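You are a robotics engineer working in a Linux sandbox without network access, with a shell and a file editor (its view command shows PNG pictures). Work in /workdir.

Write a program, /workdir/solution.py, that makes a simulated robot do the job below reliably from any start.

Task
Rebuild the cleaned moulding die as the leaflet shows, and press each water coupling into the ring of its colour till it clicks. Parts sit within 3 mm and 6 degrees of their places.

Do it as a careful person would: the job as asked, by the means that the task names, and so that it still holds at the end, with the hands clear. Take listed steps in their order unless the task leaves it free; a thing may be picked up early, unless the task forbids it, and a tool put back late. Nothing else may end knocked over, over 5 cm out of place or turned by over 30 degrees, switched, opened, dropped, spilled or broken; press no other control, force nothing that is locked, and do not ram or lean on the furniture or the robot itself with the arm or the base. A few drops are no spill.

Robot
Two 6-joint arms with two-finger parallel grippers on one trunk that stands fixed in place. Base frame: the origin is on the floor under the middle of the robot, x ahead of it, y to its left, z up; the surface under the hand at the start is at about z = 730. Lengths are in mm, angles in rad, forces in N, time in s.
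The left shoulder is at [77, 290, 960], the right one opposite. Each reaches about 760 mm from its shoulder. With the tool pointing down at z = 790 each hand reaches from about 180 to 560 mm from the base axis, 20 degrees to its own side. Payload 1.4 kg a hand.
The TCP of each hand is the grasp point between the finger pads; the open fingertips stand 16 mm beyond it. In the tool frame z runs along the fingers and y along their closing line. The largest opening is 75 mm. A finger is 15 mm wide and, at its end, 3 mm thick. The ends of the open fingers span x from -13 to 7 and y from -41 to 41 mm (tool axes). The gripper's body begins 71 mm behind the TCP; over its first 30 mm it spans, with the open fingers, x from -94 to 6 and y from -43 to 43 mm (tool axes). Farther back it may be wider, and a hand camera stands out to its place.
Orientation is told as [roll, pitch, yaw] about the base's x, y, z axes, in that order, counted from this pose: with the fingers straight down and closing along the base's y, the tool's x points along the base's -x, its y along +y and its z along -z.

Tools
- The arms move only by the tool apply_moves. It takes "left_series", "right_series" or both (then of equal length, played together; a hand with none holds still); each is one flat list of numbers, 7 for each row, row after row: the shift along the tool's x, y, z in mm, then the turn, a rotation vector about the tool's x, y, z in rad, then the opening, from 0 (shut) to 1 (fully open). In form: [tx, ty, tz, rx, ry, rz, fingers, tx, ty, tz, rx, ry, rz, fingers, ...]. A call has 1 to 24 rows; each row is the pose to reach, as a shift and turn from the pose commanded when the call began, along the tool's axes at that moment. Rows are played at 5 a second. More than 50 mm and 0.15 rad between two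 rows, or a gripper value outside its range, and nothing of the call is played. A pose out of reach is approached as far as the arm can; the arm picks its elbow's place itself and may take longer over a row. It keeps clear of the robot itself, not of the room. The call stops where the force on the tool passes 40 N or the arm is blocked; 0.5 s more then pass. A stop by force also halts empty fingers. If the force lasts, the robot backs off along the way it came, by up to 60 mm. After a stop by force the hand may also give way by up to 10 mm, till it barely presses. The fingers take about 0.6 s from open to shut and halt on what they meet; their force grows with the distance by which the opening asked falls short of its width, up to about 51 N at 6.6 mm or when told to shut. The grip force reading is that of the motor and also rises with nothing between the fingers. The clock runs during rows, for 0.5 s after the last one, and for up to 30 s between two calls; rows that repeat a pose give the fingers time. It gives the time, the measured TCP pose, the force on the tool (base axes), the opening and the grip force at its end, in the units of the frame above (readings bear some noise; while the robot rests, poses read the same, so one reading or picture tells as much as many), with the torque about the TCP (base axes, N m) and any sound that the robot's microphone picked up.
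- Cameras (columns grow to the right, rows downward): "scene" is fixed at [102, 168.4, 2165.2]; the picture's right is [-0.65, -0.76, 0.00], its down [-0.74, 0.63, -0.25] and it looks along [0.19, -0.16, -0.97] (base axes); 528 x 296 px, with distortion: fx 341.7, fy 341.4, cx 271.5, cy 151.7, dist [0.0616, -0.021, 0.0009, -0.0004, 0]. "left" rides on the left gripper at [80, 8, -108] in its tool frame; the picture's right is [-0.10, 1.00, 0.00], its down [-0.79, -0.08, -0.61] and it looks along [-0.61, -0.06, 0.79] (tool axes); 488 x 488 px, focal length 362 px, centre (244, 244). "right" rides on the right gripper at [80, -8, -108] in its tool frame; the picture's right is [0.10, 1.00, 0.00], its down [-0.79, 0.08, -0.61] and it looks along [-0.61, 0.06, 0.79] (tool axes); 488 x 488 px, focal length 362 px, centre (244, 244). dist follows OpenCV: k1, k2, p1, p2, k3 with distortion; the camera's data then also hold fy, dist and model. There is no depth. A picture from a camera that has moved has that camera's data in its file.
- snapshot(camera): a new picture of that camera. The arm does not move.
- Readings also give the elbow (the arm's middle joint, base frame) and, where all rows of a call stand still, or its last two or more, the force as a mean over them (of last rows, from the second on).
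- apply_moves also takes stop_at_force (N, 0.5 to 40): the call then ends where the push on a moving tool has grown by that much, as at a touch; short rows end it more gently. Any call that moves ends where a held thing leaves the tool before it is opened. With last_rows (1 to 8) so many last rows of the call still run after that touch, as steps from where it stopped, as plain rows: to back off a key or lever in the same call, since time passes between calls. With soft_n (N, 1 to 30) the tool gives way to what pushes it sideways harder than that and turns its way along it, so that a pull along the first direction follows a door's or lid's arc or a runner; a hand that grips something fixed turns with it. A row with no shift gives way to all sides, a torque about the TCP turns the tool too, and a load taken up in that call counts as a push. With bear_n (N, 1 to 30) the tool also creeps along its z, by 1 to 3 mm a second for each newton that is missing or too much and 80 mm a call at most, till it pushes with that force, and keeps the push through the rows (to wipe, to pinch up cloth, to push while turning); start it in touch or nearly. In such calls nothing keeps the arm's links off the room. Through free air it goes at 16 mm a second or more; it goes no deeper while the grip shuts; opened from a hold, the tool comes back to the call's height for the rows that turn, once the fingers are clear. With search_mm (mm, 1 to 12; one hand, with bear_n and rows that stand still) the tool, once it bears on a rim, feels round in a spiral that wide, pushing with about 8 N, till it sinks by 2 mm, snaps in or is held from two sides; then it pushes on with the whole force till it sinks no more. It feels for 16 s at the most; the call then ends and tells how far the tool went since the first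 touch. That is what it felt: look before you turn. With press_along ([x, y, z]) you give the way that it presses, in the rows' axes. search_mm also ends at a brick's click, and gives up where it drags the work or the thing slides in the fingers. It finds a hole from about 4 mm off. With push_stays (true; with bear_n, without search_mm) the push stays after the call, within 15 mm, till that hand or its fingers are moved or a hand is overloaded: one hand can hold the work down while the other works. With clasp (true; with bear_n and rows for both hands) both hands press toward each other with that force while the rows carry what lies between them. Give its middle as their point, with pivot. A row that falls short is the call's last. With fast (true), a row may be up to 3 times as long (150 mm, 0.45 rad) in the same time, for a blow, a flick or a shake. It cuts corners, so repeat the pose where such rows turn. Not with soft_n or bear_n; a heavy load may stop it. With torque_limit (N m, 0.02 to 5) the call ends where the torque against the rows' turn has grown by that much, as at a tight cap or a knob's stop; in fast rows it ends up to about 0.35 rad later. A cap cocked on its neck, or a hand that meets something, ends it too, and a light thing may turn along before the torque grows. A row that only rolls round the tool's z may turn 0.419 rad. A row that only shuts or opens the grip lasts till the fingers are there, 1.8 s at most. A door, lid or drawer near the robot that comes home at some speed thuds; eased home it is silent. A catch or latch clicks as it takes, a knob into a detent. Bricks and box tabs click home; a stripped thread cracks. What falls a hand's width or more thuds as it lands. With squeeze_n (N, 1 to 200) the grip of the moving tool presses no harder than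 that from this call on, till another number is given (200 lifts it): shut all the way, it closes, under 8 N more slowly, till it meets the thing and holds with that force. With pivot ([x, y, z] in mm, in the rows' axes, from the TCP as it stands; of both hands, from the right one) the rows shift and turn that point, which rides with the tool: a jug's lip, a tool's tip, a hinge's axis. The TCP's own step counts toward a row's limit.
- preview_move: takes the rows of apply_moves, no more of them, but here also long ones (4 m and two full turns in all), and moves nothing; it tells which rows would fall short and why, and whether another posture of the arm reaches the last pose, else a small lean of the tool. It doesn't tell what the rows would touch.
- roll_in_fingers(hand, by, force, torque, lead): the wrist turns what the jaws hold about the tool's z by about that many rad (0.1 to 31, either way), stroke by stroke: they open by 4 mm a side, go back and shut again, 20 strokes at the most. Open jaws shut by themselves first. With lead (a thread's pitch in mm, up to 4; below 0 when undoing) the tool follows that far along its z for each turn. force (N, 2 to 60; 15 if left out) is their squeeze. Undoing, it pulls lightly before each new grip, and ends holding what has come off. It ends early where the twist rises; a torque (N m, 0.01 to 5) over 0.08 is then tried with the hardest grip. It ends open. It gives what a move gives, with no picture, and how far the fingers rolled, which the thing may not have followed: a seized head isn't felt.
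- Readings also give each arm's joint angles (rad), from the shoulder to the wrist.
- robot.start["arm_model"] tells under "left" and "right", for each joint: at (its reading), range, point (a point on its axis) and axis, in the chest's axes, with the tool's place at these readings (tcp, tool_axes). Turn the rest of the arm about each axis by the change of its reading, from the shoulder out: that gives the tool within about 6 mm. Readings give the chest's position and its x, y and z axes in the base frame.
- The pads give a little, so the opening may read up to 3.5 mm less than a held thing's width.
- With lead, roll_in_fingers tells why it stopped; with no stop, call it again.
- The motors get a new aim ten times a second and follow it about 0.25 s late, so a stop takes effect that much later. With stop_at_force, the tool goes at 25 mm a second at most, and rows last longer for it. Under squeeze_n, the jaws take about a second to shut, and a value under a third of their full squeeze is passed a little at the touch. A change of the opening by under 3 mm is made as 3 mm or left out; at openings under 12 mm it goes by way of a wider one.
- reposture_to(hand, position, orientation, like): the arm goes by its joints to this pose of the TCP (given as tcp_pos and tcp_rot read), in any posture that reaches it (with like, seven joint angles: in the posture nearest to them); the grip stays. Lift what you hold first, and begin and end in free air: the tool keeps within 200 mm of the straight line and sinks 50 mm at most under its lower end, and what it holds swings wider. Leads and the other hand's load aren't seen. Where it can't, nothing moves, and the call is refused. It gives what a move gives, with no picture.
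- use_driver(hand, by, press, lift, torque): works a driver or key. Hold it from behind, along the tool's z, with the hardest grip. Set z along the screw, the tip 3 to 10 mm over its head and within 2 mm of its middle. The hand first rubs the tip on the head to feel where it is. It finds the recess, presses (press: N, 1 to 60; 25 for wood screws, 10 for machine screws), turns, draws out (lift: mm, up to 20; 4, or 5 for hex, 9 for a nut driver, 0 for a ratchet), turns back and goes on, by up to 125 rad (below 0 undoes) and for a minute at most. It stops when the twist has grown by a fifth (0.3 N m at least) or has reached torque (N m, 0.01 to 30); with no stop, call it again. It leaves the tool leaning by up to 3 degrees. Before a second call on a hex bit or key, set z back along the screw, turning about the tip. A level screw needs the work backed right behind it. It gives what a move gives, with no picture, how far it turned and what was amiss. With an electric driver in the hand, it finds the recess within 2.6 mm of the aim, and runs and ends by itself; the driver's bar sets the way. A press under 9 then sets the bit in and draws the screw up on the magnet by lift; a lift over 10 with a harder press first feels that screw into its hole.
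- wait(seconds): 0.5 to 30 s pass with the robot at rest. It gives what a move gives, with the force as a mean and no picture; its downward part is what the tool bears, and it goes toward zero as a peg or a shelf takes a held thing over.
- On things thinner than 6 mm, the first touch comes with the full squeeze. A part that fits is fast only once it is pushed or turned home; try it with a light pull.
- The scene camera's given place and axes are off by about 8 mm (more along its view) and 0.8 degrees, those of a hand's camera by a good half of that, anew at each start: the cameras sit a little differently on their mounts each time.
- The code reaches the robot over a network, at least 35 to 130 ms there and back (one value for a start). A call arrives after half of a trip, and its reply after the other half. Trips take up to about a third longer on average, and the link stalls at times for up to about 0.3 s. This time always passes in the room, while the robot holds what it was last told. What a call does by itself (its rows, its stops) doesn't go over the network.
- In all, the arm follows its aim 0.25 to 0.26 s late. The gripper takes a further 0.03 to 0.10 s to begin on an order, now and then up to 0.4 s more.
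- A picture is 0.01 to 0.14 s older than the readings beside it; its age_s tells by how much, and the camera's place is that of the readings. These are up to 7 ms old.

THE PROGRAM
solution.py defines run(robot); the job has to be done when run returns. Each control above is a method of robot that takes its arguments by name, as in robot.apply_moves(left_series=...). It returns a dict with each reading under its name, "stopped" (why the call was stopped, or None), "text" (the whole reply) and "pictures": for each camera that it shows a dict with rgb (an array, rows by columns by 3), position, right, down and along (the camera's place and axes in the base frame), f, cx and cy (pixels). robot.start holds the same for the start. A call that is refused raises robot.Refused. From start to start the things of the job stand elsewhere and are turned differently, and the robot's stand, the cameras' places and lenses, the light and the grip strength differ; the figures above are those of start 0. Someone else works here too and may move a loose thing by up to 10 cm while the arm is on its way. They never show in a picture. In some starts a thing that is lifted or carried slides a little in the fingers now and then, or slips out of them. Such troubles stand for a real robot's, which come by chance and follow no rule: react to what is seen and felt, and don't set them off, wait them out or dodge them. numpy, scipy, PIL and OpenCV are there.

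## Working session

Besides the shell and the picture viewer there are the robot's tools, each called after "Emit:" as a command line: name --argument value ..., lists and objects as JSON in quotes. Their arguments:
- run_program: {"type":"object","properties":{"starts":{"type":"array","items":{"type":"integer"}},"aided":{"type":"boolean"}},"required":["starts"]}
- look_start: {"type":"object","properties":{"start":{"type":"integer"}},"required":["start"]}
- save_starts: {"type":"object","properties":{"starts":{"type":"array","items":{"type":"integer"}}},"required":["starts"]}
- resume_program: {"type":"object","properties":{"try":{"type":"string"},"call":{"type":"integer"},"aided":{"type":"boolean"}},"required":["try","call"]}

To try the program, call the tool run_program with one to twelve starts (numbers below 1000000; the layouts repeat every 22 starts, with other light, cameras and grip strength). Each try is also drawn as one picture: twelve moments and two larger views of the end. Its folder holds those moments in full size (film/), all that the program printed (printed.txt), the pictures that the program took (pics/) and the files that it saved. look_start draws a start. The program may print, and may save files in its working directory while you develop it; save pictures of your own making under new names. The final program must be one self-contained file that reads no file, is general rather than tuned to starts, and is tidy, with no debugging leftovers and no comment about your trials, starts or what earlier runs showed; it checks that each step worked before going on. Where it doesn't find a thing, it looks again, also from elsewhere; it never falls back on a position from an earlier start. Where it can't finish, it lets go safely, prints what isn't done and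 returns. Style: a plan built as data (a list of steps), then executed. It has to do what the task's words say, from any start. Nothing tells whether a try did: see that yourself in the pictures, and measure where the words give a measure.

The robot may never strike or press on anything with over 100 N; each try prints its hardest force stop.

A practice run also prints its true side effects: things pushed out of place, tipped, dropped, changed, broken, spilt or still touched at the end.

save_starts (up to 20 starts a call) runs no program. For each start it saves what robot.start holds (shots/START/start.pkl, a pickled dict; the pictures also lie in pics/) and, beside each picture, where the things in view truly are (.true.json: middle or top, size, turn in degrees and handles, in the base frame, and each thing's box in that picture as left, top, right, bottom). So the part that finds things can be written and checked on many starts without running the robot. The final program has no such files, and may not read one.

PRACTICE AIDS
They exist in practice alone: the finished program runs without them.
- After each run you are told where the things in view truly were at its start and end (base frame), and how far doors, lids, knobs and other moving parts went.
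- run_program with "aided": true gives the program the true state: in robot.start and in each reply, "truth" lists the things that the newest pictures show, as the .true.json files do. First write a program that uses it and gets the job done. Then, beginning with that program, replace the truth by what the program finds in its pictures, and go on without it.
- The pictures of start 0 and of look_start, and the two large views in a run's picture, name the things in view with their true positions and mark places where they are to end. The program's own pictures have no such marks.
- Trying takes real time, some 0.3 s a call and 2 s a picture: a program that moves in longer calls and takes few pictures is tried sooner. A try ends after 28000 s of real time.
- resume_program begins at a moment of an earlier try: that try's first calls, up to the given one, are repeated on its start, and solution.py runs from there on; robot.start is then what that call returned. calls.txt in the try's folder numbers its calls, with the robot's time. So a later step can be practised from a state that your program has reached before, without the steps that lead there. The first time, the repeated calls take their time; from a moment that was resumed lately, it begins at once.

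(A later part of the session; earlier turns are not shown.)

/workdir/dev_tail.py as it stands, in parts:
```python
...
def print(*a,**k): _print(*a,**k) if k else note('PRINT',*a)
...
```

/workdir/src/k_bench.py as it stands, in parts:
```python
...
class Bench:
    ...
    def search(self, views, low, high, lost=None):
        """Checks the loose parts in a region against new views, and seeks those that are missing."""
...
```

Emit:
run_program --starts '[0,1,2,3,5,6]' --aided true

```text
start 0: the program did not end by itself; ended at 199 s after 154 calls; force stops 0; side effects: none; picture: runs/017_start0/film.png
truly, at the start (base frame, mm): copper insert middle [328.0, 180.0, 753.0], turned -90.0 degrees; short core pin middle [446.0, 126.0, 754.0], turned 155.0 degrees; tall core pin middle [486.0, 362.0, 761.0], turned 138.0 degrees; steel insert middle [387.0, 381.0, 753.0], turned 103.0 degrees; tall core pin middle [523.0, 176.0, 761.0], turned -25.0 degrees; brass insert middle [541.0, 267.0, 753.0], turned 38.0 degrees; tall core pin middle [522.0, 208.0, 761.0], turned 151.0 degrees; thick guide pillar middle [507.0, -189.0, 774.0], turned -173.0 degrees; guide pillar middle [546.0, -145.0, 774.0], turned -105.0 degrees; guide pillar middle [576.0, -227.0, 766.0], turned -102.0 degrees; guide pillar middle [550.0, -429.0, 774.0], turned 8.0 degrees; lock block middle [323.0, -320.0, 753.0], turned -90.0 degrees; lock block middle [323.0, -380.0, 753.0], turned -90.0 degrees; sprue bush middle [323.0, -245.0, 754.0], turned -90.0 degrees; blue water coupling middle [576.0, -279.0, 739.0], turned -47.0 degrees; red water coupling middle [532.0, -275.0, 747.0], turned 126.0 degrees
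truly, at the end (base frame, mm): copper insert middle [328.0, 180.0, 753.0], turned -90.0 degrees; short core pin middle [446.0, 126.0, 754.0], turned 155.0 degrees; tall core pin middle [486.0, 362.0, 761.0], turned 138.0 degrees; steel insert middle [387.0, 381.0, 753.0], turned 103.0 degrees; short core pin middle [229.0, 133.0, 746.0], turned 171.0 degrees; tall core pin middle [523.0, 176.0, 761.0], turned -25.0 degrees; brass insert middle [541.0, 267.0, 753.0], turned 38.0 degrees; short core pin middle [449.0, 372.0, 754.0], turned -79.0 degrees; tall core pin middle [522.0, 208.0, 761.0], turned 151.0 degrees; thick guide pillar middle [507.0, -189.0, 774.0], turned -173.0 degrees; guide pillar middle [546.0, -145.0, 774.0], turned -105.0 degrees; guide pillar middle [576.0, -227.0, 766.0], turned -102.0 degrees; lock block middle [323.0, -320.0, 753.0], turned -90.0 degrees; lock block middle [323.0, -380.0, 753.0], turned -90.0 degrees; sprue bush middle [323.0, -245.0, 754.0], turned -90.0 degrees; blue water coupling middle [576.0, -279.0, 739.0], turned -47.0 degrees

start 1: the program ran to its end; ended at 5434 s after 3265 calls; force stops 0; side effects: none; picture: runs/017_start1/film.png
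truly, at the start (base frame, mm): copper insert middle [539.0, 229.0, 753.0], turned 35.0 degrees; tall core pin middle [411.0, 361.0, 761.0], turned -29.0 degrees; steel insert middle [475.0, 376.0, 753.0], turned -156.0 degrees; short core pin middle [341.0, 388.0, 754.0], turned 11.0 degrees; tall core pin middle [452.0, 180.0, 761.0], turned -5.0 degrees; brass insert middle [328.0, 260.0, 753.0], turned -90.0 degrees; tall core pin middle [256.0, 398.0, 753.0], turned -88.0 degrees; thick guide pillar middle [488.0, -340.0, 775.0], turned -90.0 degrees; guide pillar middle [533.0, -55.0, 774.0], turned -96.0 degrees; guide pillar middle [567.0, -182.0, 766.0], turned -12.0 degrees; guide pillar middle [448.0, -383.0, 774.0], turned -118.0 degrees; lock block middle [536.0, -338.0, 753.0], turned 8.0 degrees; lock block middle [458.0, -441.0, 753.0], turned -53.0 degrees; sprue bush middle [567.0, -287.0, 745.0], turned 115.0 degrees; blue water coupling middle [551.0, -108.0, 746.0], turned -60.0 degrees; red water coupling middle [462.0, -198.0, 747.0], turned -75.0 degrees
truly, at the end (base frame, mm): copper insert middle [422.0, 32.0, 772.0], turned 92.0 degrees; steel insert middle [424.0, -28.0, 772.0], turned 92.0 degrees; tall core pin middle [434.0, 33.0, 795.0], turned -47.0 degrees; brass insert middle [427.0, -88.0, 772.0], turned -88.0 degrees; thick guide pillar middle [276.0, -122.0, 774.0], turned -91.0 degrees; guide pillar middle [372.0, -137.0, 789.0], turned -43.0 degrees; guide pillar middle [484.0, -134.0, 789.0], turned 9.0 degrees; guide pillar middle [269.0, -169.0, 748.0], turned -76.0 degrees; lock block middle [429.0, -135.0, 774.0], turned 92.0 degrees; lock block middle [421.0, 80.0, 774.0], turned -88.0 degrees; sprue bush middle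 [370.0, -30.0, 770.0], turned -159.0 degrees; blue water coupling middle [482.0, -61.0, 782.0], turned -28.0 degrees; red water coupling middle [270.0, 130.0, 747.0], turned -33.0 degrees; red water coupling middle [302.0, 119.0, 746.0], turned 164.0 degrees; blue water coupling middle [485.0, -85.0, 780.0], turned -98.0 degrees; die plate middle [425.0, -27.0, 755.0], turned -88.0 degrees
++++++++++++[12][13][14]+[16]+[18]+ real 6071

start 2: the program ran to its end; ended at 3097 s after 1854 calls; force stops 0; side effects: none; picture: runs/017_start2/film.png
truly, at the start (base frame, mm): copper insert middle [278.0, 230.0, 753.0], turned -90.0 degrees; short core pin middle [307.0, 423.0, 754.0], turned -50.0 degrees; steel insert middle [482.0, 415.0, 753.0], turned 45.0 degrees; short core pin middle [235.0, 408.0, 754.0], turned -12.0 degrees; tall core pin middle [397.0, 433.0, 761.0], turned -12.0 degrees; brass insert middle [493.0, 227.0, 753.0], turned -164.0 degrees; short core pin middle [391.0, 201.0, 754.0], turned 152.0 degrees; tall core pin middle [362.0, 468.0, 736.0], turned 0.0 degrees; thick guide pillar middle [407.0, -248.0, 774.0], turned 53.0 degrees; guide pillar middle [503.0, -285.0, 774.0], turned -70.0 degrees; guide pillar middle [475.0, -157.0, 774.0], turned 0.0 degrees; guide pillar middle [473.0, -384.0, 774.0], turned 162.0 degrees; lock block middle [273.0, -270.0, 753.0], turned -90.0 degrees; lock block middle [507.0, -346.0, 753.0], turned -90.0 degrees; sprue bush middle [273.0, -195.0, 754.0], turned -90.0 degrees; blue water coupling middle [494.0, -243.0, 747.0], turned -6.0 degrees
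truly, at the end (base frame, mm): copper insert middle [378.0, 80.0, 772.0], turned -90.0 degrees; short core pin middle [366.0, -39.0, 788.0], turned -89.0 degrees; tall core pin middle [391.0, 21.0, 795.0], turned 139.0 degrees; steel insert middle [379.0, 20.0, 772.0], turned -90.0 degrees; short core pin middle [366.0, 80.0, 788.0], turned -12.0 degrees; tall core pin middle [390.0, -39.0, 795.0], turned -88.0 degrees; brass insert middle [378.0, -39.0, 772.0], turned 90.0 degrees; short core pin middle [367.0, 20.0, 788.0], turned 136.0 degrees; tall core pin middle [391.0, 80.0, 795.0], turned -102.0 degrees; thick guide pillar middle [322.0, 128.0, 789.0], turned -169.0 degrees; guide pillar middle [322.0, -88.0, 789.0], turned -76.0 degrees; guide pillar middle [434.0, -88.0, 789.0], turned 16.0 degrees; guide pillar middle [434.0, 128.0, 789.0], turned 169.0 degrees; lock block middle [378.0, 128.0, 774.0], turned -90.0 degrees; lock block middle [378.0, -88.0, 774.0], turned -91.0 degrees; sprue bush middle [324.0, 20.0, 770.0], turned -113.0 degrees
++++++++++++++++++++ real 3381

start 3: the program ran to its end; ended at 1410 s after 1135 calls; force stops 0; side effects: none; picture: runs/017_start3/film.png
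truly, at the start (base frame, mm): copper insert middle [328.0, 130.0, 753.0], turned -90.0 degrees; short core pin middle [448.0, 289.0, 754.0], turned -55.0 degrees; tall core pin middle [424.0, 123.0, 761.0], turned 131.0 degrees; steel insert middle [328.0, 290.0, 753.0], turned -90.0 degrees; short core pin middle [395.0, 348.0, 746.0], turned 157.0 degrees; tall core pin middle [585.0, 215.0, 736.0], turned -96.0 degrees; brass insert middle [448.0, 336.0, 753.0], turned 8.0 degrees; short core pin middle [482.0, 105.0, 754.0], turned 148.0 degrees; tall core pin middle [565.0, 294.0, 753.0], turned -137.0 degrees; thick guide pillar middle [537.0, -225.0, 774.0], turned 109.0 degrees; guide pillar middle [449.0, -347.0, 774.0], turned -62.0 degrees; guide pillar middle [605.0, -87.0, 740.0], turned -88.0 degrees; guide pillar middle [531.0, -443.0, 774.0], turned -128.0 degrees; lock block middle [441.0, -408.0, 753.0], turned 10.0 degrees; lock block middle [457.0, -509.0, 750.0], turned -148.0 degrees; sprue bush middle [465.0, -301.0, 756.0], turned 13.0 degrees
truly, at the end (base frame, mm): copper insert middle [428.0, -20.0, 772.0], turned -90.0 degrees; tall core pin middle [424.0, 123.0, 761.0], turned 131.0 degrees; steel insert middle [419.0, -69.0, 788.0], turned -89.0 degrees; short core pin middle [395.0, 348.0, 746.0], turned 157.0 degrees; tall core pin middle [585.0, 215.0, 736.0], turned -96.0 degrees; brass insert middle [448.0, 336.0, 753.0], turned 8.0 degrees; tall core pin middle [565.0, 294.0, 753.0], turned -137.0 degrees; thick guide pillar middle [537.0, -225.0, 774.0], turned 109.0 degrees; guide pillar middle [449.0, -347.0, 774.0], turned -62.0 degrees; guide pillar middle [605.0, -87.0, 740.0], turned -88.0 degrees; guide pillar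 middle [531.0, -443.0, 774.0], turned -128.0 degrees; lock block middle [263.0, -48.0, 753.0], turned 16.0 degrees; lock block middle [457.0, -509.0, 750.0], turned -147.0 degrees; sprue bush middle [446.0, -301.0, 752.0], turned 90.0 degrees; blue water coupling middle [573.0, -286.0, 738.0], turned 131.0 degrees; red water coupling middle [408.0, -290.0, 758.0], turned -90.0 degrees
+[1][2][3][4][5][6][7][8][9][10][11][12][13][14][15][16][17][18][19] real 2851

start 5: the program ran to its end; ended at 12709 s after 7086 calls; force stops 0; side effects: none; picture: runs/017_start5/film.png
truly, at the start (base frame, mm): copper insert middle [486.0, 162.0, 753.0], turned 1.0 degrees; short core pin middle [205.0, 360.0, 754.0], turned 32.0 degrees; tall core pin middle [480.0, 217.0, 761.0], turned -15.0 degrees; steel insert middle [278.0, 340.0, 753.0], turned -90.0 degrees; short core pin middle [366.0, 389.0, 754.0], turned 178.0 degrees; tall core pin middle [442.0, 344.0, 761.0], turned 93.0 degrees; brass insert middle [415.0, 161.0, 753.0], turned -169.0 degrees; short core pin middle [513.0, 392.0, 746.0], turned -127.0 degrees; tall core pin middle [505.0, 95.0, 761.0], turned -92.0 degrees; thick guide pillar middle [556.0, -250.0, 766.0], turned 44.0 degrees; guide pillar middle [532.0, -149.0, 766.0], turned -175.0 degrees; guide pillar middle [486.0, -156.0, 774.0], turned 12.0 degrees; guide pillar middle [382.0, -460.0, 766.0], turned -95.0 degrees; lock block middle [483.0, -263.0, 753.0], turned -158.0 degrees; lock block middle [402.0, -398.0, 753.0], turned -21.0 degrees; sprue bush middle [273.0, -245.0, 754.0], turned -90.0 degrees
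truly, at the end (base frame, mm): copper insert middle [370.0, 32.0, 772.0], turned -87.0 degrees; short core pin middle [358.0, 31.0, 788.0], turned 72.0 degrees; tall core pin middle [386.0, -28.0, 795.0], turned -5.0 degrees; steel insert middle [374.0, -29.0, 772.0], turned 93.0 degrees; short core pin middle [365.0, -88.0, 788.0], turned 144.0 degrees; tall core pin middle [388.0, -87.0, 795.0], turned -2.0 degrees; brass insert middle [377.0, -88.0, 772.0], turned 93.0 degrees; short core pin middle [362.0, -29.0, 788.0], turned -124.0 degrees; tall core pin middle [382.0, 32.0, 795.0], turned 14.0 degrees; thick guide pillar middle [215.0, -175.0, 750.0], turned -124.0 degrees; guide pillar middle [435.0, -133.0, 789.0], turned 142.0 degrees; guide pillar middle [250.0, 121.0, 748.0], turned 165.0 degrees; guide pillar middle [338.0, -471.0, 740.0], turned -82.0 degrees; lock block middle [379.0, -136.0, 774.0], turned -87.0 degrees; lock block middle [368.0, 80.0, 774.0], turned 93.0 degrees; sprue bush middle [320.0, -31.0, 770.0], turned -12.0 degrees
++++++++++++[12][13][14][15][16]+[18][19] real 15926

start 6: the program ran to its end; ended at 11182 s after 6502 calls; force stops 23, the hardest at 45 N; side effects: none; picture: runs/017_start6/film.png
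truly, at the start (base frame, mm): copper insert middle [278.0, 230.0, 753.0], turned -90.0 degrees; short core pin middle [489.0, 338.0, 754.0], turned -142.0 degrees; tall core pin middle [433.0, 215.0, 761.0], turned -72.0 degrees; steel insert middle [200.0, 438.0, 753.0], turned 11.0 degrees; tall core pin middle [516.0, 209.0, 753.0], turned -179.0 degrees; brass insert middle [477.0, 402.0, 753.0], turned -152.0 degrees; short core pin middle [478.0, 199.0, 754.0], turned 162.0 degrees; tall core pin middle [536.0, 127.0, 736.0], turned 90.0 degrees; thick guide pillar middle [387.0, -284.0, 774.0], turned -85.0 degrees; guide pillar middle [489.0, -27.0, 774.0], turned 63.0 degrees; guide pillar middle [500.0, -160.0, 774.0], turned 72.0 degrees; guide pillar middle [504.0, -453.0, 740.0], turned 4.0 degrees; lock block middle [500.0, -297.0, 753.0], turned 125.0 degrees; lock block middle [412.0, -364.0, 753.0], turned -98.0 degrees; sprue bush middle [383.0, -147.0, 753.0], turned 48.0 degrees; blue water coupling middle [383.0, -206.0, 746.0], turned -1.0 degrees
truly, at the end (base frame, mm): copper insert middle [356.0, 80.0, 772.0], turned -82.0 degrees; short core pin middle [353.0, 19.0, 788.0], turned -135.0 degrees; tall core pin middle [384.0, -37.0, 795.0], turned 57.0 degrees; steel insert middle [364.0, 21.0, 772.0], turned -82.0 degrees; short core pin middle [360.0, -40.0, 788.0], turned 31.0 degrees; tall core pin middle [376.0, 23.0, 795.0], turned -89.0 degrees; brass insert middle [372.0, -39.0, 772.0], turned 98.0 degrees; short core pin middle [344.0, 79.0, 788.0], turned 170.0 degrees; tall core pin middle [536.0, 127.0, 736.0], turned 90.0 degrees; thick guide pillar middle [228.0, -10.0, 774.0], turned 131.0 degrees; guide pillar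 middle [229.0, -127.0, 774.0], turned 71.0 degrees; guide pillar middle [501.0, -163.0, 774.0], turned 72.0 degrees; guide pillar middle [504.0, -453.0, 740.0], turned 4.0 degrees; lock block middle [350.0, 128.0, 774.0], turned -83.0 degrees; lock block middle [379.0, -86.0, 774.0], turned -83.0 degrees; sprue bush middle [311.0, 14.0, 770.0], turned -155.0 degrees
++++++++[8]+++[12][13][14][15][16][17][18][19] real 12618
```

```bash
cd /workdir; cat runs/017_start0/printed.txt | tail -5 | cut -c1-300; tail -5 runs/017_start0/log.txt | cut -c1-300; tail -3 runs/017_start0/calls.txt; for s in 1 2 3 5 6; do echo == $s; grep -c TAKE runs/017_start$s/log.txt; grep 'STEP' runs/017_start$s/log.txt | awk '{printf "%s:%s/%s ",$4,$2,$NF}'; echo; grep PRINT runs/017_start$s/log.txt | cut -d' ' -f4- | sort | uniq -c | sort -rn | head -8; done
```

```text
152 196.9 s apply_moves
153 199.3 s apply_moves
154 199.3 s snapshot
== 1
91
0:194s]/170 1:262s]/226 2:331s]/315 3:435s]/479 4:488s]/540 5:764s]/918 6:822s]/980 7:881s]/1050 8:1046s]/1232 9:1100s]/1302 10:1614s]/2043 11:1683s]/2119 12:1770s]/2240 13:2997s]/3669 14:3924s]/4653 15:4030s]/4781 16:4544s]/5295 17:4727s]/5491 18:5242s]/5911 19:5382s]/6029 
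     11 the blue water coupling does not go in
      8 the red water coupling does not go in
      5 the lock block does not go in
      4 the right hand is empty
      3 the short core pin does not go in
      3 the left hand is empty
      2 the left arm: stopped in row 4 (left hand): the arm was blocked; the commanded pose is now the measured one
      2 something is in the way at the blue water coupling
== 2
37
0:203s]/165 1:280s]/234 2:340s]/299 3:471s]/434 4:535s]/495 5:581s]/543 6:634s]/598 7:700s]/667 8:757s]/722 9:876s]/850 10:1006s]/981 11:1058s]/1034 12:1104s]/1087 13:1274s]/1310 14:1423s]/1485 15:1931s]/2170 16:2285s]/2589 17:2363s]/2662 18:2518s]/2790 19:2613s]/2901 
      3 the guide pillar does not go in
      2 the red water coupling does not go in
      2 the left arm: stopped in row 4 (left hand): the arm was blocked; the commanded pose is now the measured one
      2 the left arm: stopped in row 4 (left hand): the arm was blocked (hand on something outside); the commanded pose is now the measured one
      1 the left arm: stopped in row 1 (left hand): the arm was blocked; the commanded pose is now the measured one
      1 the left arm: stopped in row 1 (left hand): the arm was blocked (hand on something outside); the commanded pose is now the measured one
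      1 the grip on the guide pillar is not as it should be
      1 the blue water coupling does not go in
== 3
189
0:193s]/186 1:319s]/295 2:503s]/610 3:526s]/821 4:526s]/853 5:526s]/887 6:526s]/917 7:579s]/994 8:579s]/1027 9:579s]/1061 10:928s]/1593 11:1043s]/2025 12:1043s]/2077 13:1043s]/2208 14:1043s]/2288 15:1043s]/2358 16:1043s]/2479 17:1043s]/2590 18:1043s]/2687 19:1043s]/2752 
      4 the right arm: fell short
      4 no place for the steel insert as it is held
      1 the steel insert does not go in
      1 no place for the lock block as it is held
== 5
106
0:208s]/179 1:273s]/237 2:354s]/350 3:412s]/429 4:464s]/485 5:554s]/570 6:770s]/789 7:824s]/850 8:1069s]/1174 9:1184s]/1341 10:1281s]/1440 11:1332s]/1500 12:1384s]/1570 13:3140s]/3800 14:4739s]/5634 15:6485s]/7823 16:8412s]/10623 17:10420s]/13164 18:11269s]/14328 19:12002s]/15129 
     59 the blue water coupling does not go in
     48 the red water coupling does not go in
     34 the guide pillar does not go in
     15 no place for the guide pillar as it is held
      6 the left arm: stopped in row 4 (left hand): the arm was blocked; the commanded pose is now the measured one
      3 no place for the tall core pin as it is held
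      2 the tall core pin does not go in
      2 the left hand is empty
== 6
102
0:185s]/166 1:261s]/236 2:409s]/403 3:461s]/467 4:513s]/520 5:597s]/608 6:876s]/883 7:974s]/1009 8:1037s]/1071 9:1037s]/1080 10:1109s]/1152 11:1168s]/1214 12:1333s]/1371 13:2445s]/2717 14:3399s]/3599 15:4328s]/4375 16:4466s]/4464 17:5895s]/5902 18:7986s]/8707 19:9496s]/10541 
     79 the guide pillar does not go in
     21 the thick guide pillar does not go in
     13 the left arm: stopped in row 4 (left hand): the arm was blocked; the commanded pose is now the measured one
     12 the left arm: stopped in row 1 (left hand): the force on the tool passed its limit at 42 N (the readings are from after the stop); the commanded pose is now the measured one
      8 the grip on the guide pillar is not as it should be
      5 no place for the short core pin as it is held
      4 the left arm: stopped in row 1 (left hand): the force on the tool passed its limit at 44 N (the readings are from after the stop); the commanded pose is now the measured one
      4 the grip on the thick guide pillar is not as it should be
```

```bash
cd /workdir && grep -v 'align\|settled\|took True\|crept\|grip' runs/017_start2/log.txt | cut -c1-175 | awk 'NR<=400' | sed 's/  */ /g' | head -150
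```

```text
[148 203s] found 20 [] real 165
[148 203s] STEP 0 copper insert 0 60 real 165
[148 203s] TAKE copper insert [-100.0 209.7 -19.9] up1.00 left risk 0.76 lean -0.00 roll +0.00 w44+9 held [1.0 0.0 21.0] -> [0.0 60.0 -1.0] 1
[154 228s] fit see pic 154 share 0.89 d [-0.6 0.7 -0.3] [0.6 0.0 -0.2] at [-100.6 210.5 -20.2] ERR [-0.5 -0.6 -0.2] tilt 1/0
[172 253s] fit hand pic 172 share 0.91 d [0.1 0.0 0.6] [0.1 1.1 0.3] at [0.4 0.0 21.3] ERR [0.5 0.3 -0.7] tilt 1/1
[176 268s] brought [0.0 60.0 -1.0] lean +0.02 early 0.0
[183 276s] enter True tip xy off [0.5 0.1] depth 16.1 F [0.1 -0.5 -4.0]
[187 280s] fit see pic 187 share 0.95 d [0.1 -0.3 -1.2] [0.6 0.1 0.1] at [0.1 59.7 -2.2] ERR [0.3 0.1 -1.2] tilt 1/0
[187 280s] RESULT True
[187 280s] STEP 1 steel insert 0 0 real 234
[187 280s] TAKE steel insert [104.3 395.3 -20.6] up1.00 left risk 0.78 lean +0.01 roll +0.00 w44+9 held [1.0 0.0 21.0] -> [0.0 0.0 -1.0] 1
[191 288s] fit see pic 191 share 0.82 d [1.1 1.7 0.2] [0.3 -0.4 -0.1] at [105.4 397.0 -20.3] ERR [2.4 0.4 -0.3] tilt 1/0
[209 313s] fit hand pic 209 share 0.91 d [0.3 0.1 -2.2] [0.1 1.4 0.0] at [0.7 0.1 18.5] ERR [0.0 0.6 -0.8] tilt 1/0
[213 328s] brought [0.0 0.0 -1.0] lean +0.02 early 0.0
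[220 336s] enter True tip xy off [0.3 -0.4] depth 16.1 F [0.0 -0.6 -1.5]
[224 340s] fit see pic 224 share 0.88 d [0.5 -0.1 -1.2] [0.8 0.2 0.2] at [0.5 -0.1 -2.2] ERR [0.2 0.5 -1.2] tilt 1/0
[224 340s] RESULT True
[224 340s] STEP 2 brass insert 0 -60 real 299
[224 340s] TAKE brass insert [115.2 207.2 -20.6] up1.00 left risk 0.82 lean +0.26 roll +0.00 w44+9 held [5.0 0.0 21.0] -> [0.0 -60.0 -1.0] 1
[228 347s] fit see pic 228 share 0.95 d [0.5 0.1 0.2] [0.1 0.2 0.0] at [115.8 207.3 -20.4] ERR [0.8 0.1 -0.4] tilt 0/0
[241 370s] PRINT something is in the way at the brass insert
[272 416s] SEARCHED brass insert [115.8 207.3 -20.4] new [('brass insert', [115.3, 207.0, -20.2], 1.0, 0.81)] missing []
[272 416s] TAKE brass insert [115.3 207.0 -20.2] up1.00 left risk 0.82 lean +0.26 roll +0.00 w44+9 held [5.0 0.0 21.0] -> [0.0 -60.0 -1.0] 1
[276 424s] fit see pic 276 share 0.96 d [0.3 0.4 -0.0] [0.1 0.0 -0.2] at [115.6 207.5 -20.3] ERR [0.7 0.3 -0.3] tilt 0/0
[294 449s] fit hand pic 294 share 0.93 d [-0.2 -0.0 0.2] [0.0 0.2 0.0] at [4.9 -0.0 21.9] ERR [0.3 -0.1 -0.4] tilt 1/0
[297 459s] brought [0.0 -60.0 -1.0] lean +0.27 early 0.0
[304 467s] enter True tip xy off [-0.7 -0.1] depth 16.9 F [-1.2 1.5 -2.3]
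[308 471s] fit see pic 308 share 0.99 d [-0.3 -0.1 -1.1] [0.3 0.2 -0.1] at [-0.3 -60.1 -2.1] ERR [1.1 -0.3 -1.1] tilt 0/0
[308 471s] RESULT True
[308 471s] STEP 3 short core pin -12 -60 real 434
[308 471s] TAKE short core pin [-71.3 403.0 -17.8] up1.00 left risk 0.82 lean +0.00 roll +0.00 w12+9 held [0.5 0.0 17.5] -> [-12.1 -60.1 15.5] 1
[313 483s] fit see pic 313 share 0.80 d [0.5 1.3 0.0] [-0.3 0.5 0.0] at [-70.8 404.4 -17.8] ERR [1.4 -0.2 1.2] tilt 1/0
[333 518s] fit hand pic 333 share 0.77 d [-0.2 0.1 -0.5] [-0.4 0.0 0.0] at [1.1 0.1 17.7] ERR [-0.5 -0.2 -1.3] tilt 0/1
[335 524s] brought [-12.1 -60.1 15.5] lean +0.00 early 0.0
[342 531s] enter True tip xy off [-1.1 0.1] depth 15.7 F [0.3 1.6 2.5]
[346 535s] fit see pic 346 share 0.76 d [-0.5 0.3 0.9] [-0.1 -0.1 -0.0] at [-12.6 -59.8 16.4] ERR [-1.0 -0.0 1.4] tilt 0/0
[346 535s] RESULT True
[346 535s] STEP 4 short core pin -12 0 real 495
[346 535s] TAKE short core pin [13.0 181.0 -18.6] up1.00 left risk 0.82 lean +0.00 roll -0.00 w12+9 held [0.5 0.0 17.5] -> [-11.7 -0.2 15.5] 1
[349 541s] fit see pic 349 share 0.61 d [-0.2 -0.1 0.1] [-0.3 0.1 -0.0] at [12.9 180.9 -18.5] ERR [-0.1 0.1 0.5] tilt 0/0
[366 563s] fit hand pic 366 share 0.85 d [-0.8 -0.1 -0.3] [0.2 0.6 -0.0] at [-0.4 -0.1 18.1] ERR [-0.0 -0.1 -1.0] tilt 1/0
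[368 569s] brought [-11.7 -0.2 15.5] lean +0.01 early 0.0
[375 576s] enter True tip xy off [0.1 -0.1] depth 14.0 F [0.2 -1.0 1.2]
[379 581s] fit see pic 379 share 0.85 d [-0.0 -0.0 0.4] [-0.2 0.0 -0.0] at [-11.7 -0.3 15.9] ERR [-0.1 -0.4 0.9] tilt 0/0
[379 581s] RESULT True
[379 581s] STEP 5 short core pin -12 60 real 543
[379 581s] TAKE short core pin [-143.4 388.1 -17.7] up1.00 left risk 0.82 lean -0.00 roll +0.00 w12+9 held [0.5 0.0 17.5] -> [-11.9 59.7 15.5] 1
[383 588s] fit see pic 383 share 0.87 d [1.1 0.5 0.1] [-0.3 0.3 0.0] at [-142.3 388.5 -17.6] ERR [0.9 -0.1 1.4] tilt 0/0
[401 612s] fit hand pic 401 share 0.79 d [-0.6 0.0 -0.6] [-0.2 0.0 -0.0] at [-0.1 0.0 16.6] ERR [-0.0 -0.0 -0.6] tilt 0/1
[404 623s] brought [-11.9 59.7 15.5] lean +0.00 early 0.0
[411 630s] enter True tip xy off [0.1 0.5] depth 15.9 F [-1.0 0.4 0.4]
[415 634s] fit see pic 415 share 0.85 d [-0.2 0.1 0.5] [-0.1 -0.0 -0.0] at [-12.2 59.9 16.0] ERR [-0.2 0.0 1.0] tilt 0/0
[415 634s] RESULT True
[415 634s] STEP 6 tall core pin 12 -60 real 598
[415 634s] TAKE tall core pin [19.2 412.9 -11.1] up1.00 left risk 0.73 lean +0.13 roll -0.00 w12+9 held [1.5 0.0 11.9] -> [11.9 -60.1 22.5] 1
[418 642s] fit see pic 418 share 0.85 d [-0.2 1.8 -0.2] [0.3 -0.1 0.0] at [19.0 414.8 -11.2] ERR [1.7 -0.4 0.8] tilt 0/0
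[437 672s] fit hand pic 437 share 0.87 d [-0.2 -0.1 -0.9] [0.1 0.7 -0.0] at [1.6 -0.1 11.4] ERR [-0.0 -0.2 -0.9] tilt 1/0
[441 688s] brought [11.9 -60.1 22.5] lean +0.14 early 0.0
[448 695s] enter True tip xy off [-0.3 0.3] depth 15.7 F [-1.8 0.4 1.0]
[452 700s] fit see pic 452 share 0.85 d [-0.0 0.4 -0.7] [-0.1 0.0 -0.0] at [11.9 -59.8 21.8] ERR [-0.5 -0.6 -0.2] tilt 0/0
[452 700s] RESULT True
[452 700s] STEP 7 tall core pin 12 0 real 667
[452 700s] TAKE tall core pin [121.4 289.0 -11.7] up1.00 left risk 0.70 lean +0.00 roll -0.00 w12+9 held [0.5 0.0 12.0] -> [12.3 -0.2 22.5] 1
[455 707s] fit see pic 455 share 0.78 d [-0.2 0.5 -0.1] [0.2 0.2 0.1] at [121.2 289.5 -11.8] ERR [0.5 -0.2 0.2] tilt 0/0
[472 730s] fit hand pic 472 share 0.81 d [-0.4 -0.2 -0.4] [0.3 0.5 -0.0] at [0.0 -0.2 11.6] ERR [-0.1 -0.6 -1.0] tilt 1/0
[476 745s] brought [12.3 -0.2 22.5] lean +0.01 early 0.0
[483 753s] push -3.2 miss [-0.6 -0.4 6.8] F [0.8 -0.6 0.3] False
[483 753s] enter True tip xy off [0.5 0.8] depth 13.8 F [0.8 -0.6 0.3]
[487 757s] fit see pic 487 share 0.87 d [-0.1 0.6 -0.2] [-0.2 0.1 -0.0] at [12.2 0.4 22.3] ERR [-1.0 -0.1 0.3] tilt 0/0
[487 757s] RESULT True
[487 757s] STEP 8 tall core pin 12 60 real 722
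[487 757s] TAKE tall core pin [-16.4 444.7 -35.7] up-0.03 left risk 3.07 lean -0.55 roll +0.00 w12+9 held [13.1 0.0 18.8] -> [-150.0 30.0 -11.5] 1
[491 769s] fit see pic 491 share 0.87 d [0.3 3.0 -0.1] [-0.0 0.0 1.2] at [-16.0 447.7 -35.8] ERR [-0.3 0.0 1.2] tilt 91/90
[511 801s] fit hand pic 511 share 0.81 d [-1.6 0.3 -0.8] [-0.2 0.0 0.3] at [10.2 0.3 21.1] ERR [-0.5 -0.2 0.2] tilt 0/1
[513 808s] brought [-150.0 30.0 -11.5] lean +1.05 early 0.0
[522 816s] fit see pic 522 share 0.83 d [-4.3 -0.5 0.1] [0.3 0.1 -0.0] at [-154.3 29.5 -11.4] ERR [1.4 0.5 0.6] tilt 0/0
[522 816s] TAKE tall core pin [-154.3 29.5 -11.4] up1.00 left risk 0.69 lean -0.01 roll +0.00 w12+9 held [0.5 0.0 12.0] -> [12.1 59.8 22.5] 1
[526 824s] fit see pic 526 share 0.85 d [0.4 0.4 -0.2] [-0.4 0.1 0.1] at [-153.8 30.0 -11.6] ERR [0.9 -0.5 0.4] tilt 0/0
[544 851s] fit hand pic 544 share 0.78 d [-0.1 -0.1 0.2] [0.2 0.3 -0.0] at [0.8 -0.1 11.9] ERR [-0.2 -0.5 -0.7] tilt 0/0
[547 862s] brought [12.1 59.8 22.5] lean +0.01 early 0.0
[555 871s] push -3.2 miss [-1.1 -0.5 -0.3] F [0.9 0.1 4.9] False
[555 871s] enter True tip xy off [1.1 0.9] depth 15.6 F [0.9 0.1 4.9]
[559 876s] fit see pic 559 share 0.68 d [0.1 0.0 -0.6] [0.2 0.1 -0.0] at [12.2 59.8 21.9] ERR [0.2 -0.2 -0.1] tilt 0/0
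[559 876s] RESULT True
[559 876s] STEP 9 lock block 0 108 real 850
[559 876s] TAKE lock block [-105.0 -290.0 -20.4] up1.00 right risk 1.10 lean +0.26 roll +0.00 w32+9 held [-3.0 0.0 21.0] -> [0.0 108.0 -0.1] 1
[566 888s] fit see pic 566 share 0.90 d [-0.2 0.5 -0.2] [-0.2 0.1 -0.4] at [-105.2 -289.5 -20.5] ERR [0.5 0.2 -0.5] tilt 0/0
[585 918s] fit hand pic 585 share 0.92 d [0.0 -0.0 -0.7] [-0.0 0.7 0.0] at [-2.6 -0.0 21.2] ERR [0.8 -0.3 -0.0] tilt 1/0
[588 928s] brought [-125.0 -150.0 -20.1] lean +0.27 early 0.0
[597 937s] fit see pic 597 share 0.88 d [-0.9 -0.8 -0.2] [-0.3 0.1 -0.2] at [-125.9 -150.8 -20.3] ERR [0.1 -0.2 -0.3] tilt 0/0
[597 937s] TAKE lock block [-125.9 -150.8 -20.3] up1.00 left risk 0.78 lean -0.00 roll -0.00 w18+9 held [1.0 0.0 21.0] -> [0.0 108.0 -0.1] 1
[605 953s] fit see pic 605 share 0.67 d [0.6 -0.4 -0.1] [-0.8 -0.1 -0.6] at [-125.2 -151.2 -20.4] ERR [0.6 -0.6 -0.4] tilt 1/0
[624 984s] fit hand pic 624 share 0.80 d [0.5 0.2 1.8] [-0.3 1.0 0.0] at [2.1 0.2 23.0] ERR [0.2 0.1 -2.0] tilt 1/1
[627 994s] brought [0.0 108.0 -0.1] lean +0.02 early 0.0
[634 1002s] enter True tip xy off [0.6 0.1] depth 15.5 F [0.8 -0.5 1.1]
[638 1006s] fit see pic 638 share 0.87 d [0.2 -0.6 -0.9] [0.2 0.4 0.1] at [0.2 107.4 -1.0] ERR [0.2 -0.6 -2.0] tilt 0/0
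[638 1006s] RESULT True
[638 1006s] STEP 10 lock block 0 -108 real 981
[638 1006s] TAKE lock block [129.1 -366.1 -20.8] up1.00 right risk 0.82 lean +0.00 roll +0.00 w18+9 held [1.0 0.0 21.0] -> [0.0 -108.0 -0.1] 1
[645 1016s] fit see pic 645 share 0.97 d [1.0 -0.7 -0.1] [0.3 0.5 -0.8] at [130.2 -366.8 -20.9] ERR [1.2 -0.8 -0.9] tilt 1/0
[663 1041s] fit hand pic 663 share 0.94 d [0.4 -0.2 -0.6] [0.3 3.5 -0.3] at [0.9 -0.2 20.1] ERR [-0.3 -0.7 -1.3] tilt 3/1
[665 1046s] brought [0.0 -108.0 -0.1] lean +0.06 early 0.0
[672 1054s] enter True tip xy off [-0.3 0.5] depth 14.8 F [-0.4 -1.0 0.8]
[676 1058s] fit see pic 676 share 0.83 d [0.1 0.0 -0.4] [0.1 0.4 -0.4] at [0.1 -108.0 -0.5] ERR [0.1 0.0 -1.5] tilt 0/0
[676 1058s] RESULT True
[676 1058s] STEP 11 sprue bush -54 0 real 1034
[676 1058s] TAKE sprue bush [-105.1 -214.9 -17.7] up1.00 right risk 0.91 lean -0.00 roll -0.00 w28+9 held [0.5 0.0 21.8] -> [-54.0 0.0 -2.5] 1
[679 1063s] fit see pic 679 share 0.80 d [0.0 0.3 -0.2] [0.1 0.0 -0.0] at [-105.1 -214.7 -17.8] ERR [-0.0 0.3 1.2] tilt 0/0
[697 1086s] fit hand pic 697 share 0.85 d [-0.7 -0.0 1.4] [0.1 0.5 -0.0] at [-0.8 -0.0 22.2] ERR [1.0 0.1 -0.6] tilt 1/0
[699 1092s] brought [-54.0 0.0 -2.5] lean +0.01 early 0.0
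[706 1099s] enter True tip xy off [0.4 0.2] depth 17.8 F [0.2 -0.5 -0.3]
[710 1104s] fit see pic 710 share 0.83 d [0.1 0.2 -0.3] [-0.0 0.2 0.0] at [-53.9 0.2 -2.8] ERR [0.0 0.2 0.2] tilt 0/0
[710 1104s] RESULT True
[710 1104s] STEP 12 blue water coupling 58 60 real 1087
[710 1104s] TAKE blue water coupling [115.8 -263.4 -26.3] up-0.01 right risk 4.21 lean +0.25 roll +0.00 w17+9 held [7.4 0.0 9.7] -> [-125.0 150.0 -26.6] 0
[715 1119s] fit see pic 715 share 0.67 d [0.5 0.1 0.1] [0.2 -0.0 0.6] at [116.2 -263.3 -26.2] 
[733 1145s] fit hand pic 733 share 0.74 d [-2.5 0.0 0.9] [0.1 -0.9 0.2] at [5.4 0.0 11.4] 
[736 1155s] brought [-125.0 150.0 -26.6] lean +0.25 early 0.0
[745 1164s] fit see pic 745 share 0.70 d [-1.1 -3.3 -0.0] [-0.0 0.0 -0.9] at [-126.1 146.7 -26.6] 
[745 1164s] TAKE blue water coupling [-126.1 146.7 -26.6] up-0.00 left risk 3.00 lean -0.52 roll +0.00 w17+9 held [3.8 0.0 13.4] -> [58.0 60.0 7.0] 1
[752 1184s] fit see pic 752 share 0.78 d [0.2 0.2 -0.0] [0.0 -0.0 0.4] at [-125.9 146.9 -26.6] ERR [0.8 0.2 0.4] tilt 90/90
[771 1215s] fit hand pic 771 share 0.78 d [1.4 -0.0 -1.3] [-0.2 0.7 0.3] at [5.1 -0.0 12.5] 
[773 1222s] brought [58.0 60.0 7.0] lean +1.06 early -0.0
[780 1229s] push -3.1 miss [-0.8 1.2 -6.2] F [-1.9 2.1 6.9] False
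[782 1240s] TEXT apply_moves stopped in row 2 (left hand): it sank and bears again, or is held from two sides; the commanded pose is now the measured one | left joints allow a
[782 1240s] FEEL moved [-2.3 6.6 -10.1] left joints allow a turn about the tool's z of: [0.524, -3.665] the left tool went since the first touch: [-3.5, 6.7, -9.9] stopped i
[782 1240s] enter False tip xy off [1.1 1.3] depth 8.9 F [1.7 -0.9 0.5]
[782 1240s] PRINT the blue water coupling does not go in
[788 1246s] fit hand pic 788 share 0.80 d [-0.6 -0.1 0.5] [-0.0 -0.5 0.0] at [4.6 -0.1 13.1] 
[790 1253s] brought [58.0 60.0 7.0] lean +1.05 early 0.0
[797 1260s] push -3.1 miss [0.4 -1.2 4.3] F [0.3 -0.3 2.6] False
[797 1260s] enter True tip xy off [-0.4 1.5] depth 11.3 F [0.3 -0.3 2.6]
[798 1262s] push -8 miss [0.9 -1.7 5.5] F [-0.2 -0.4 8.7] False
[799 1263s] push -14 miss [0.7 -2.6 6.4] F [-0.5 -1.5 14.2] False
[800 1264s] push -20 miss [1.4 -2.7 7.0] F [-0.4 0.6 21.6] False
[801 1266s] push -26 miss [4.1 -3.9 10.0] F [-1.5 0.6 26.1] False
[802 1267s] push -32 miss [6.4 -5.1 14.5] F [-1.4 -0.3 30.3] False
[807 1274s] fit see pic 807 share 0.78 d [-0.1 -0.2 0.2] [0.2 0.0 0.0] at [57.9 59.8 7.2] 
[807 1274s] RESULT True
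[807 1274s] STEP 13 red water coupling 58 20 real 1310
[807 1274s] TAKE red water coupling [23.8 -413.0 -26.3] up0.03 right risk 4.07 lean +0.03 roll +0.00 w17+9 held [1.0 0.0 10.0] -> [-125.0 90.0 -26.6] 0
[814 1294s] fit see pic 814 share 0.76 d [0.3 -0.6 -0.0] [-0.3 0.1 0.2] at [24.1 -413.6 -26.3] 
[834 1328s] fit hand pic 834 share 0.72 d [-0.2 -0.1 -0.2] [0.0 1.3 0.1] at [0.7 -0.1 9.7] 
[837 1339s] brought [-125.0 90.0 -26.6] lean +0.02 early 0.0
[846 1347s] fit see pic 846 share 0.68 d [-0.3 -2.0 -0.0] [0.2 -0.1 -0.2] at [-125.3 88.0 -26.6] 
[846 1347s] TAKE red water coupling [-125.3 88.0 -26.6] up0.00 left risk 3.12 lean -0.52 roll +0.00 w17+6 held [3.8 0.0 13.4] -> [58.0 20.0 7.0] 1
[853 1368s] fit see pic 853 share 0.81 d [1.4 -0.7 -0.0] [-0.0 0.0 0.2] at [-123.9 87.3 -26.6] 
[872 1395s] fit hand pic 872 share 0.71 d [0.7 0.3 0.0] [-0.0 0.6 0.0] at [4.4 0.3 13.9] 
[874 1402s] brought [58.0 20.0 7.0] lean +1.06 early 0.0
[881 1409s] enter True tip xy off [-0.7 -0.3] depth 6.8 F [0.8 -0.2 0.9]
```

```bash
cd /workdir && cat > lg.py <<'E'
import sys,re
# lg.py run fromcall tocall [extra-exclude-regex] [maxlines]
f=sys.argv[1];a,b=int(sys.argv[2]),int(sys.argv[3]);ex=sys.argv[4] if len(sys.argv)>4 else 'align|settled|took True|crept|grip ';n=0
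for l in open(f'runs/{f}/log.txt'):
    m=re.match(r'\[(\d+) \d+s\] *(.*)',l)
    if not m or not a<=int(m[1])<=b or re.search(ex,l) or 'TEXT' in l and ('sank' in l or 'stopped in row' in l): continue
    t=m[2]
    for x,y in ((r'left joints allow.*?\] |right joints allow.*?\] ',''),(r'the (left|right) tool went since the first touch:','since'),(r'stopped in row \d+ \(\w+ hand\): ',''),(r'; the commanded pose is now the measured one',''),(' water coupling','C'),(' core pin','P'),('guide pillar','pillar'),(r'pic \d+ ',''),('share ',''),(r'\.0\b',''),(r'-0\b(?!\.)','0'),('tip xy off ',''),(' False$',''),(r'(fit \w+ \S+ d \[.*?\]) \[.*?\]',r'\1')): t=re.sub(x,y,t)
    print(m[1],t[:170]);n+=1
    if n>=int(sys.argv[5] if len(sys.argv)>5 else 90): break
E
python3 lg.py 017_start2 881 1900 'align|settled|took True|crept|grip |fit hand|push -(8|14|20) ' 130
```

```text
881 enter True [-0.7 -0.3] depth 6.8 F [0.8 -0.2 0.9]
885 push -26 miss [6.5 -3.8 12.9] F [-2 1 25.3]
886 push -32 miss [7.3 -4.6 14.2] F [-0.2 1.3 30.4]
891 fit see 0.88 d [-0.1 0 0.1] at [57.9 20 7.1] 
891 RESULT True
891 STEP 14 redC 58 -20 real 1485
891 TAKE redC [113.5 -139.6 -26.9] up-0.02 right risk 6.31 lean +0.15 roll -0.26 w8+6 held [16.4 0 9.4] -> [-125 90 -26.6] 0
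898 fit see 0.81 d [1 -0.6 -0.1] at [114.5 -140.2 -27] 
922 brought [-125 90 -26.6] lean +0.14 early 0
931 fit see 0.77 d [-5.3 -0.8 -0.2] at [-130.3 89.2 -26.8] 
931 TAKE redC [-130.3 89.2 -26.8] up-0.01 left risk 4.24 lean -0.13 roll +0.00 w17+9 held [0 0 11.4] -> [-125 150 -26.6] 0
938 fit see 0.77 d [0.7 0.3 -0.1] at [-129.6 89.5 -26.9] 
959 brought [-125 150 -26.6] lean -0.16 early 0
968 fit see 0.77 d [-1.6 3.7 0] at [-126.6 153.7 -26.6] 
968 TAKE redC [-126.6 153.7 -26.6] up-0.01 left risk 3.30 lean -0.53 roll +0.00 w17+9 held [6.6 0 15.1] -> [58 -20 7] 1
972 fit see 0.73 d [2.2 0.5 0] at [-124.4 154.2 -26.6] 
994 brought [58 -20 7] lean +1.11 early 5
1002 push -3.1 miss [0 0.3 -1] F [0.1 0.8 5.1]
1002 enter True [0 -0.2] depth 0.9 F [0.1 0.8 5.1]
1006 push -26 miss [4.2 -3 6.8] F [-0.7 1.1 27.9]
1007 push -32 miss [4.9 -3.5 9.6] F [-1.3 0.9 31.7]
1008 PRINT the left arm: the arm was blocked
1018 brought [58 -20 7] lean +1.12 early 0
1025 push -3.1 miss [-1 0.5 -4.7] F [-1.5 1.1 4.6]
1027 FEEL moved [1.6 -4.5 -3.8] since [1.9, -4.4, -1.5] stops so far: 1
1028 enter False [1.7 -11] depth -5.1 F [2.2 -1.1 6.6]
1028 PRINT the redC does not go in
1040 brought [58 -20 7] lean +1.14 early 0
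1047 enter True [-0.4 -1.1] depth 7.2 F [0.2 -0.4 0.7]
1051 push -26 miss [3.8 -2.6 7.8] F [-0.8 -1.4 28.5]
1052 PRINT the left arm: the arm was blocked (hand on something outside)
1062 brought [-125 150 -26.6] lean -0.47 early 0
1071 fit see 0.74 d [0.9 1.3 0] at [-124.1 151.3 -26.6] 
1071 TAKE redC [-124.1 151.3 -26.6] up0.00 left risk 4.28 lean -0.13 roll +0.00 w17+9 held [-2.3 0 11.1] -> [-125 150 -26.6] 0
1074 fit see 0.77 d [0.7 -0.1 -0.1] at [-123.4 151.2 -26.7] 
1094 brought [-125 150 -26.6] lean -0.16 early 0
1103 fit see 0.73 d [-1.6 -0.6 0] at [-126.6 149.4 -26.6] 
1103 TAKE redC [-126.6 149.4 -26.6] up0.00 left risk 3.29 lean -0.52 roll +0.00 w17+9 held [6.6 0 15.1] -> [58 -20 7] 1
1106 fit see 0.79 d [0.3 0.7 -0.1] at [-126.3 150.1 -26.6] 
1129 brought [58 -20 7] lean +1.13 early 0
1136 push -3.1 miss [-1.8 0.7 -5.1] F [-0.5 0.7 5.2]
1138 FEEL moved [-1.6 -0.7 -3.2] since [-0.6, 0, -1.3] stops so far: 2
1139 enter False [4 -6.4] depth -0.2 F [2.3 2 8.8]
1139 PRINT the redC does not go in
1149 brought [58 -20 7] lean +1.10 early 0
1156 enter True [-0.4 1.3] depth 8.8 F [0 0.1 1.1]
1160 push -26 miss [2.1 -5 10.2] F [-3.4 0.3 28.4]
1161 push -32 miss [4 -6.6 15.1] F [-1.4 0.5 32.6]
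1162 PRINT the left arm: the arm was blocked (hand on something outside)
1171 brought [58 -20 7] lean +1.11 early 0
1178 push -3.1 miss [0.7 -1 3.9] F [0.7 -0.3 5]
1178 enter True [-0.4 1.3] depth 10.8 F [0.7 -0.3 5]
1182 push -26 miss [2.6 -4.7 9.8] F [-1 -0.2 26.7]
1183 push -32 miss [5.2 -5.4 14.9] F [0.1 0.4 31.2]
1188 fit see 0.74 d [0 -0.2 1.3] at [58 -20.2 8.3] 
1188 RESULT True
1188 STEP 15 blueC 58 -60 real 2170
1188 TAKE blueC [126.5 -217.5 -27] up0.03 right risk 4.44 lean +0.29 roll +0.13 w17+6 held [1 0 11.4] -> [-125 150 -26.6] 0
1196 fit see 0.74 d [0.5 0.3 0] at [127 -217.1 -27] 
1221 brought [-125 150 -26.6] lean +0.28 early 0
1230 fit see 0.73 d [2.6 -3.4 0] at [-122.4 146.6 -26.6] 
1230 TAKE blueC [-122.4 146.6 -26.6] up0.00 left risk 3.19 lean -0.52 roll +0.00 w17+9 held [6.6 0 15.1] -> [58 -60 7] 1
1237 fit see 0.80 d [1 0.3 0] at [-121.4 146.9 -26.6] ERR [36.1 196 -33.6] tilt 90/0
1260 brought [58 -60 7] lean +1.06 early 0
1267 push -3.1 miss [-0.1 -1.6 4.2] F [0.6 0.9 4]
1267 enter True [0.3 1.9] depth 11.1 F [0.6 0.9 4]
1271 push -26 miss [3.9 -5.6 11.4] F [-0.2 0.2 28]
1272 PRINT the left arm: the arm was blocked (hand on something outside)
1280 brought [58 -60 7] lean +0.99 early 0
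1287 enter True [-0.1 0.4] depth 7.1 F [-1.1 0.8 -0.4]
1291 push -26 miss [4.3 -5.4 11.9] F [-1.8 -0.4 26.1]
1292 PRINT the left arm: the arm was blocked
1302 brought [58 -60 7] lean +0.93 early 0
1309 push -3.1 miss [0.5 -0.6 -4.8] F [-1 0.6 4.5]
1311 FEEL moved [-3.2 -2.5 -12.4] since [-1.7, -0.2, -0.6] stops so far: 5
1311 enter True [-2.5 -4.6] depth 13.1 F [-0.3 1 5.1]
1315 PRINT the left arm: the arm was blocked
1323 brought [-150 30 -16] lean +0.94 early 1.5
1332 fit see 0.72 d [-2.6 -2.8 0.3] at [-152.6 27.2 -15.7] ERR [135.2 -164.8 -22.7] tilt 1/0
1332 TAKE blueC [-152.6 27.2 -15.7] up1.00 right risk 0.75 lean +0.01 roll -0.00 w17+9 held [0.5 0 12] -> [58 -60 7] 1
1340 fit see 0.77 d [2.2 3.9 -0.1] at [-150.3 31.1 -15.7] ERR [-150.5 146.9 -22.7] tilt 0/0
1340 took
1340 TAKE blueC [-150.3 31.1 -15.7] up1.00 right risk 0.75 lean +0.01 roll -0.00 w17+9 held [0.5 0 12] -> [58 -60 7] 1
1343 fit see 0.77 d [-0.2 0 -0.1] at [-150.5 31.1 -15.9] ERR [-151.5 146.1 -22.9] tilt 1/0
1374 brought [58 -60 7] lean +0.01 early 0
1381 enter True [1 0.8] depth 7.2 F [0 -0.3 0.4]
1385 push -26 miss [-1.8 1 8.7] F [-0.5 0.9 25]
1386 push -32 miss [0.4 2.2 12.8] F [-0.3 0.5 30.7]
1391 fit see 0.79 d [0.2 0 0.3] at [58.2 -60 7.3] 
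1391 RESULT True
1391 STEP 16 pillar 56 108 real 2589
1391 TAKE pillar [95.1 -404 1.2] up1.00 right risk 1.07 lean +0.52 roll -0.00 w16+9 held [-0.9 0 9] -> [56 108 16] 1
1395 fit see 0.80 d [0.2 1.1 -0.1] at [95.4 -402.9 1.1] ERR [1.2 0.2 0.1] tilt 0/0
1424 brought [56 108 16] lean +0.53 early 0
1431 push -2.4 miss [0.4 0.4 -0.5] F [-0.5 0.1 6]
1431 enter True [-0.5 -0.2] depth 20.5 F [-0.5 0.1 6]
1435 fit see 0.68 d [0.4 0 -0.1] at [56.4 108 15.9] ERR [0.1 -0.3 -0.1] tilt 0/0
1435 RESULT True
1435 STEP 17 pillar 56 -108 real 2662
1435 TAKE pillar [97.1 -177 0.9] up1.00 right risk 0.67 lean -0.00 roll +0.00 w16+9 held [0.5 0 5.3] -> [56 -108 16] 1
1439 fit see 0.73 d [0.1 0 0] at [97.2 -177 0.9] ERR [0 0.2 -0.1] tilt 1/0
1483 SEARCHED pillar [97.2 -177 0.9] new [('pillar', [97, -176.8, 1.3], 1, 0.84)] missing []
1483 TAKE pillar [97 -176.8 1.3] up1.00 right risk 0.67 lean +0.00 roll +0.00 w16+9 held [0.5 0 5.3] -> [56 -108 16] 1
1487 fit see 0.76 d [-0.1 0.1 0] at [96.9 -176.8 1.3] ERR [-0.2 0 0.3] tilt 1/0
1519 brought [56 -108 16] lean +0.02 early 0
1527 push -2.4 miss [0 0.2 -1.2] F [-0.7 -0.1 3.1]
1527 enter True [0 0] depth 19.8 F [-0.7 -0.1 3.1]
1531 fit see 0.64 d [-0.3 -0.3 0.8] at [55.7 -108.3 16.8] ERR [0.1 -0.4 0.8] tilt 0/0
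1531 RESULT True
1531 STEP 18 thick pillar -56 108 real 2790
1531 TAKE thick pillar [29 -268 1.5] up1.00 right risk 0.69 lean +0.00 roll -0.00 w20+9 held [0.5 0 5.3] -> [-56 108 16] 1
1535 fit see 0.70 d [0.4 -0.1 0.2] at [29.4 -268.1 1.7] ERR [0.3 -0.3 0.7] tilt 1/0
1567 brought [-56 108 16] lean -0.00 early 0
1574 push -1.8 miss [1.5 0.6 10] F [-0.2 -2.2 -2]
1576 FEEL moved [-1.8 1.2 -7] since [-0.4, 0.4, 0.1] stops so far: 6
1576 enter True [-2.4 1.4] depth 23.2 F [-1.9 -3.5 6.4]
1580 fit see 0.56 d [0 1.1 -0.2] at [-56 109.1 15.8] ERR [0 -0.2 -0.2] tilt 0/0
1580 RESULT True
1580 STEP 19 pillar -56 -108 real 2901
1580 TAKE pillar [125 -305 1.1] up1.00 right risk 0.67 lean -0.00 roll -0.00 w16+9 held [0.5 0 5.3] -> [-56 -108 16] 1
1584 fit see 0.78 d [0 -0.2 0] at [125.1 -305.2 1.1] ERR [-0.2 0 0.1] tilt 0/0
1611 brought [-56 -108 16] lean +0.16 early 0
1619 push -2.4 miss [0.1 -0.5 -11.3] F [-1.2 -0.6 11.1]
1621 FEEL moved [-0.6 -2 -3.9] since [-1.2, 0.1, -3.7] stops so far: 6
1622 enter False [-0.6 3.3] depth 12.9 F [-0.8 4.7 7.4]
1622 PRINT the pillar does not go in
1636 brought [-56 -108 16] lean +0.20 early 0
1643 push -2.4 miss [0.2 -0.5 -6.4] F [0 0 8.4]
1645 FEEL moved [-2.2 -0.5 -0.5] since [-0.7, -1.2, 0] stops so far: 6
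1646 enter False [0.9 1.5] depth 15.6 F [2.3 0.2 4.8]
```

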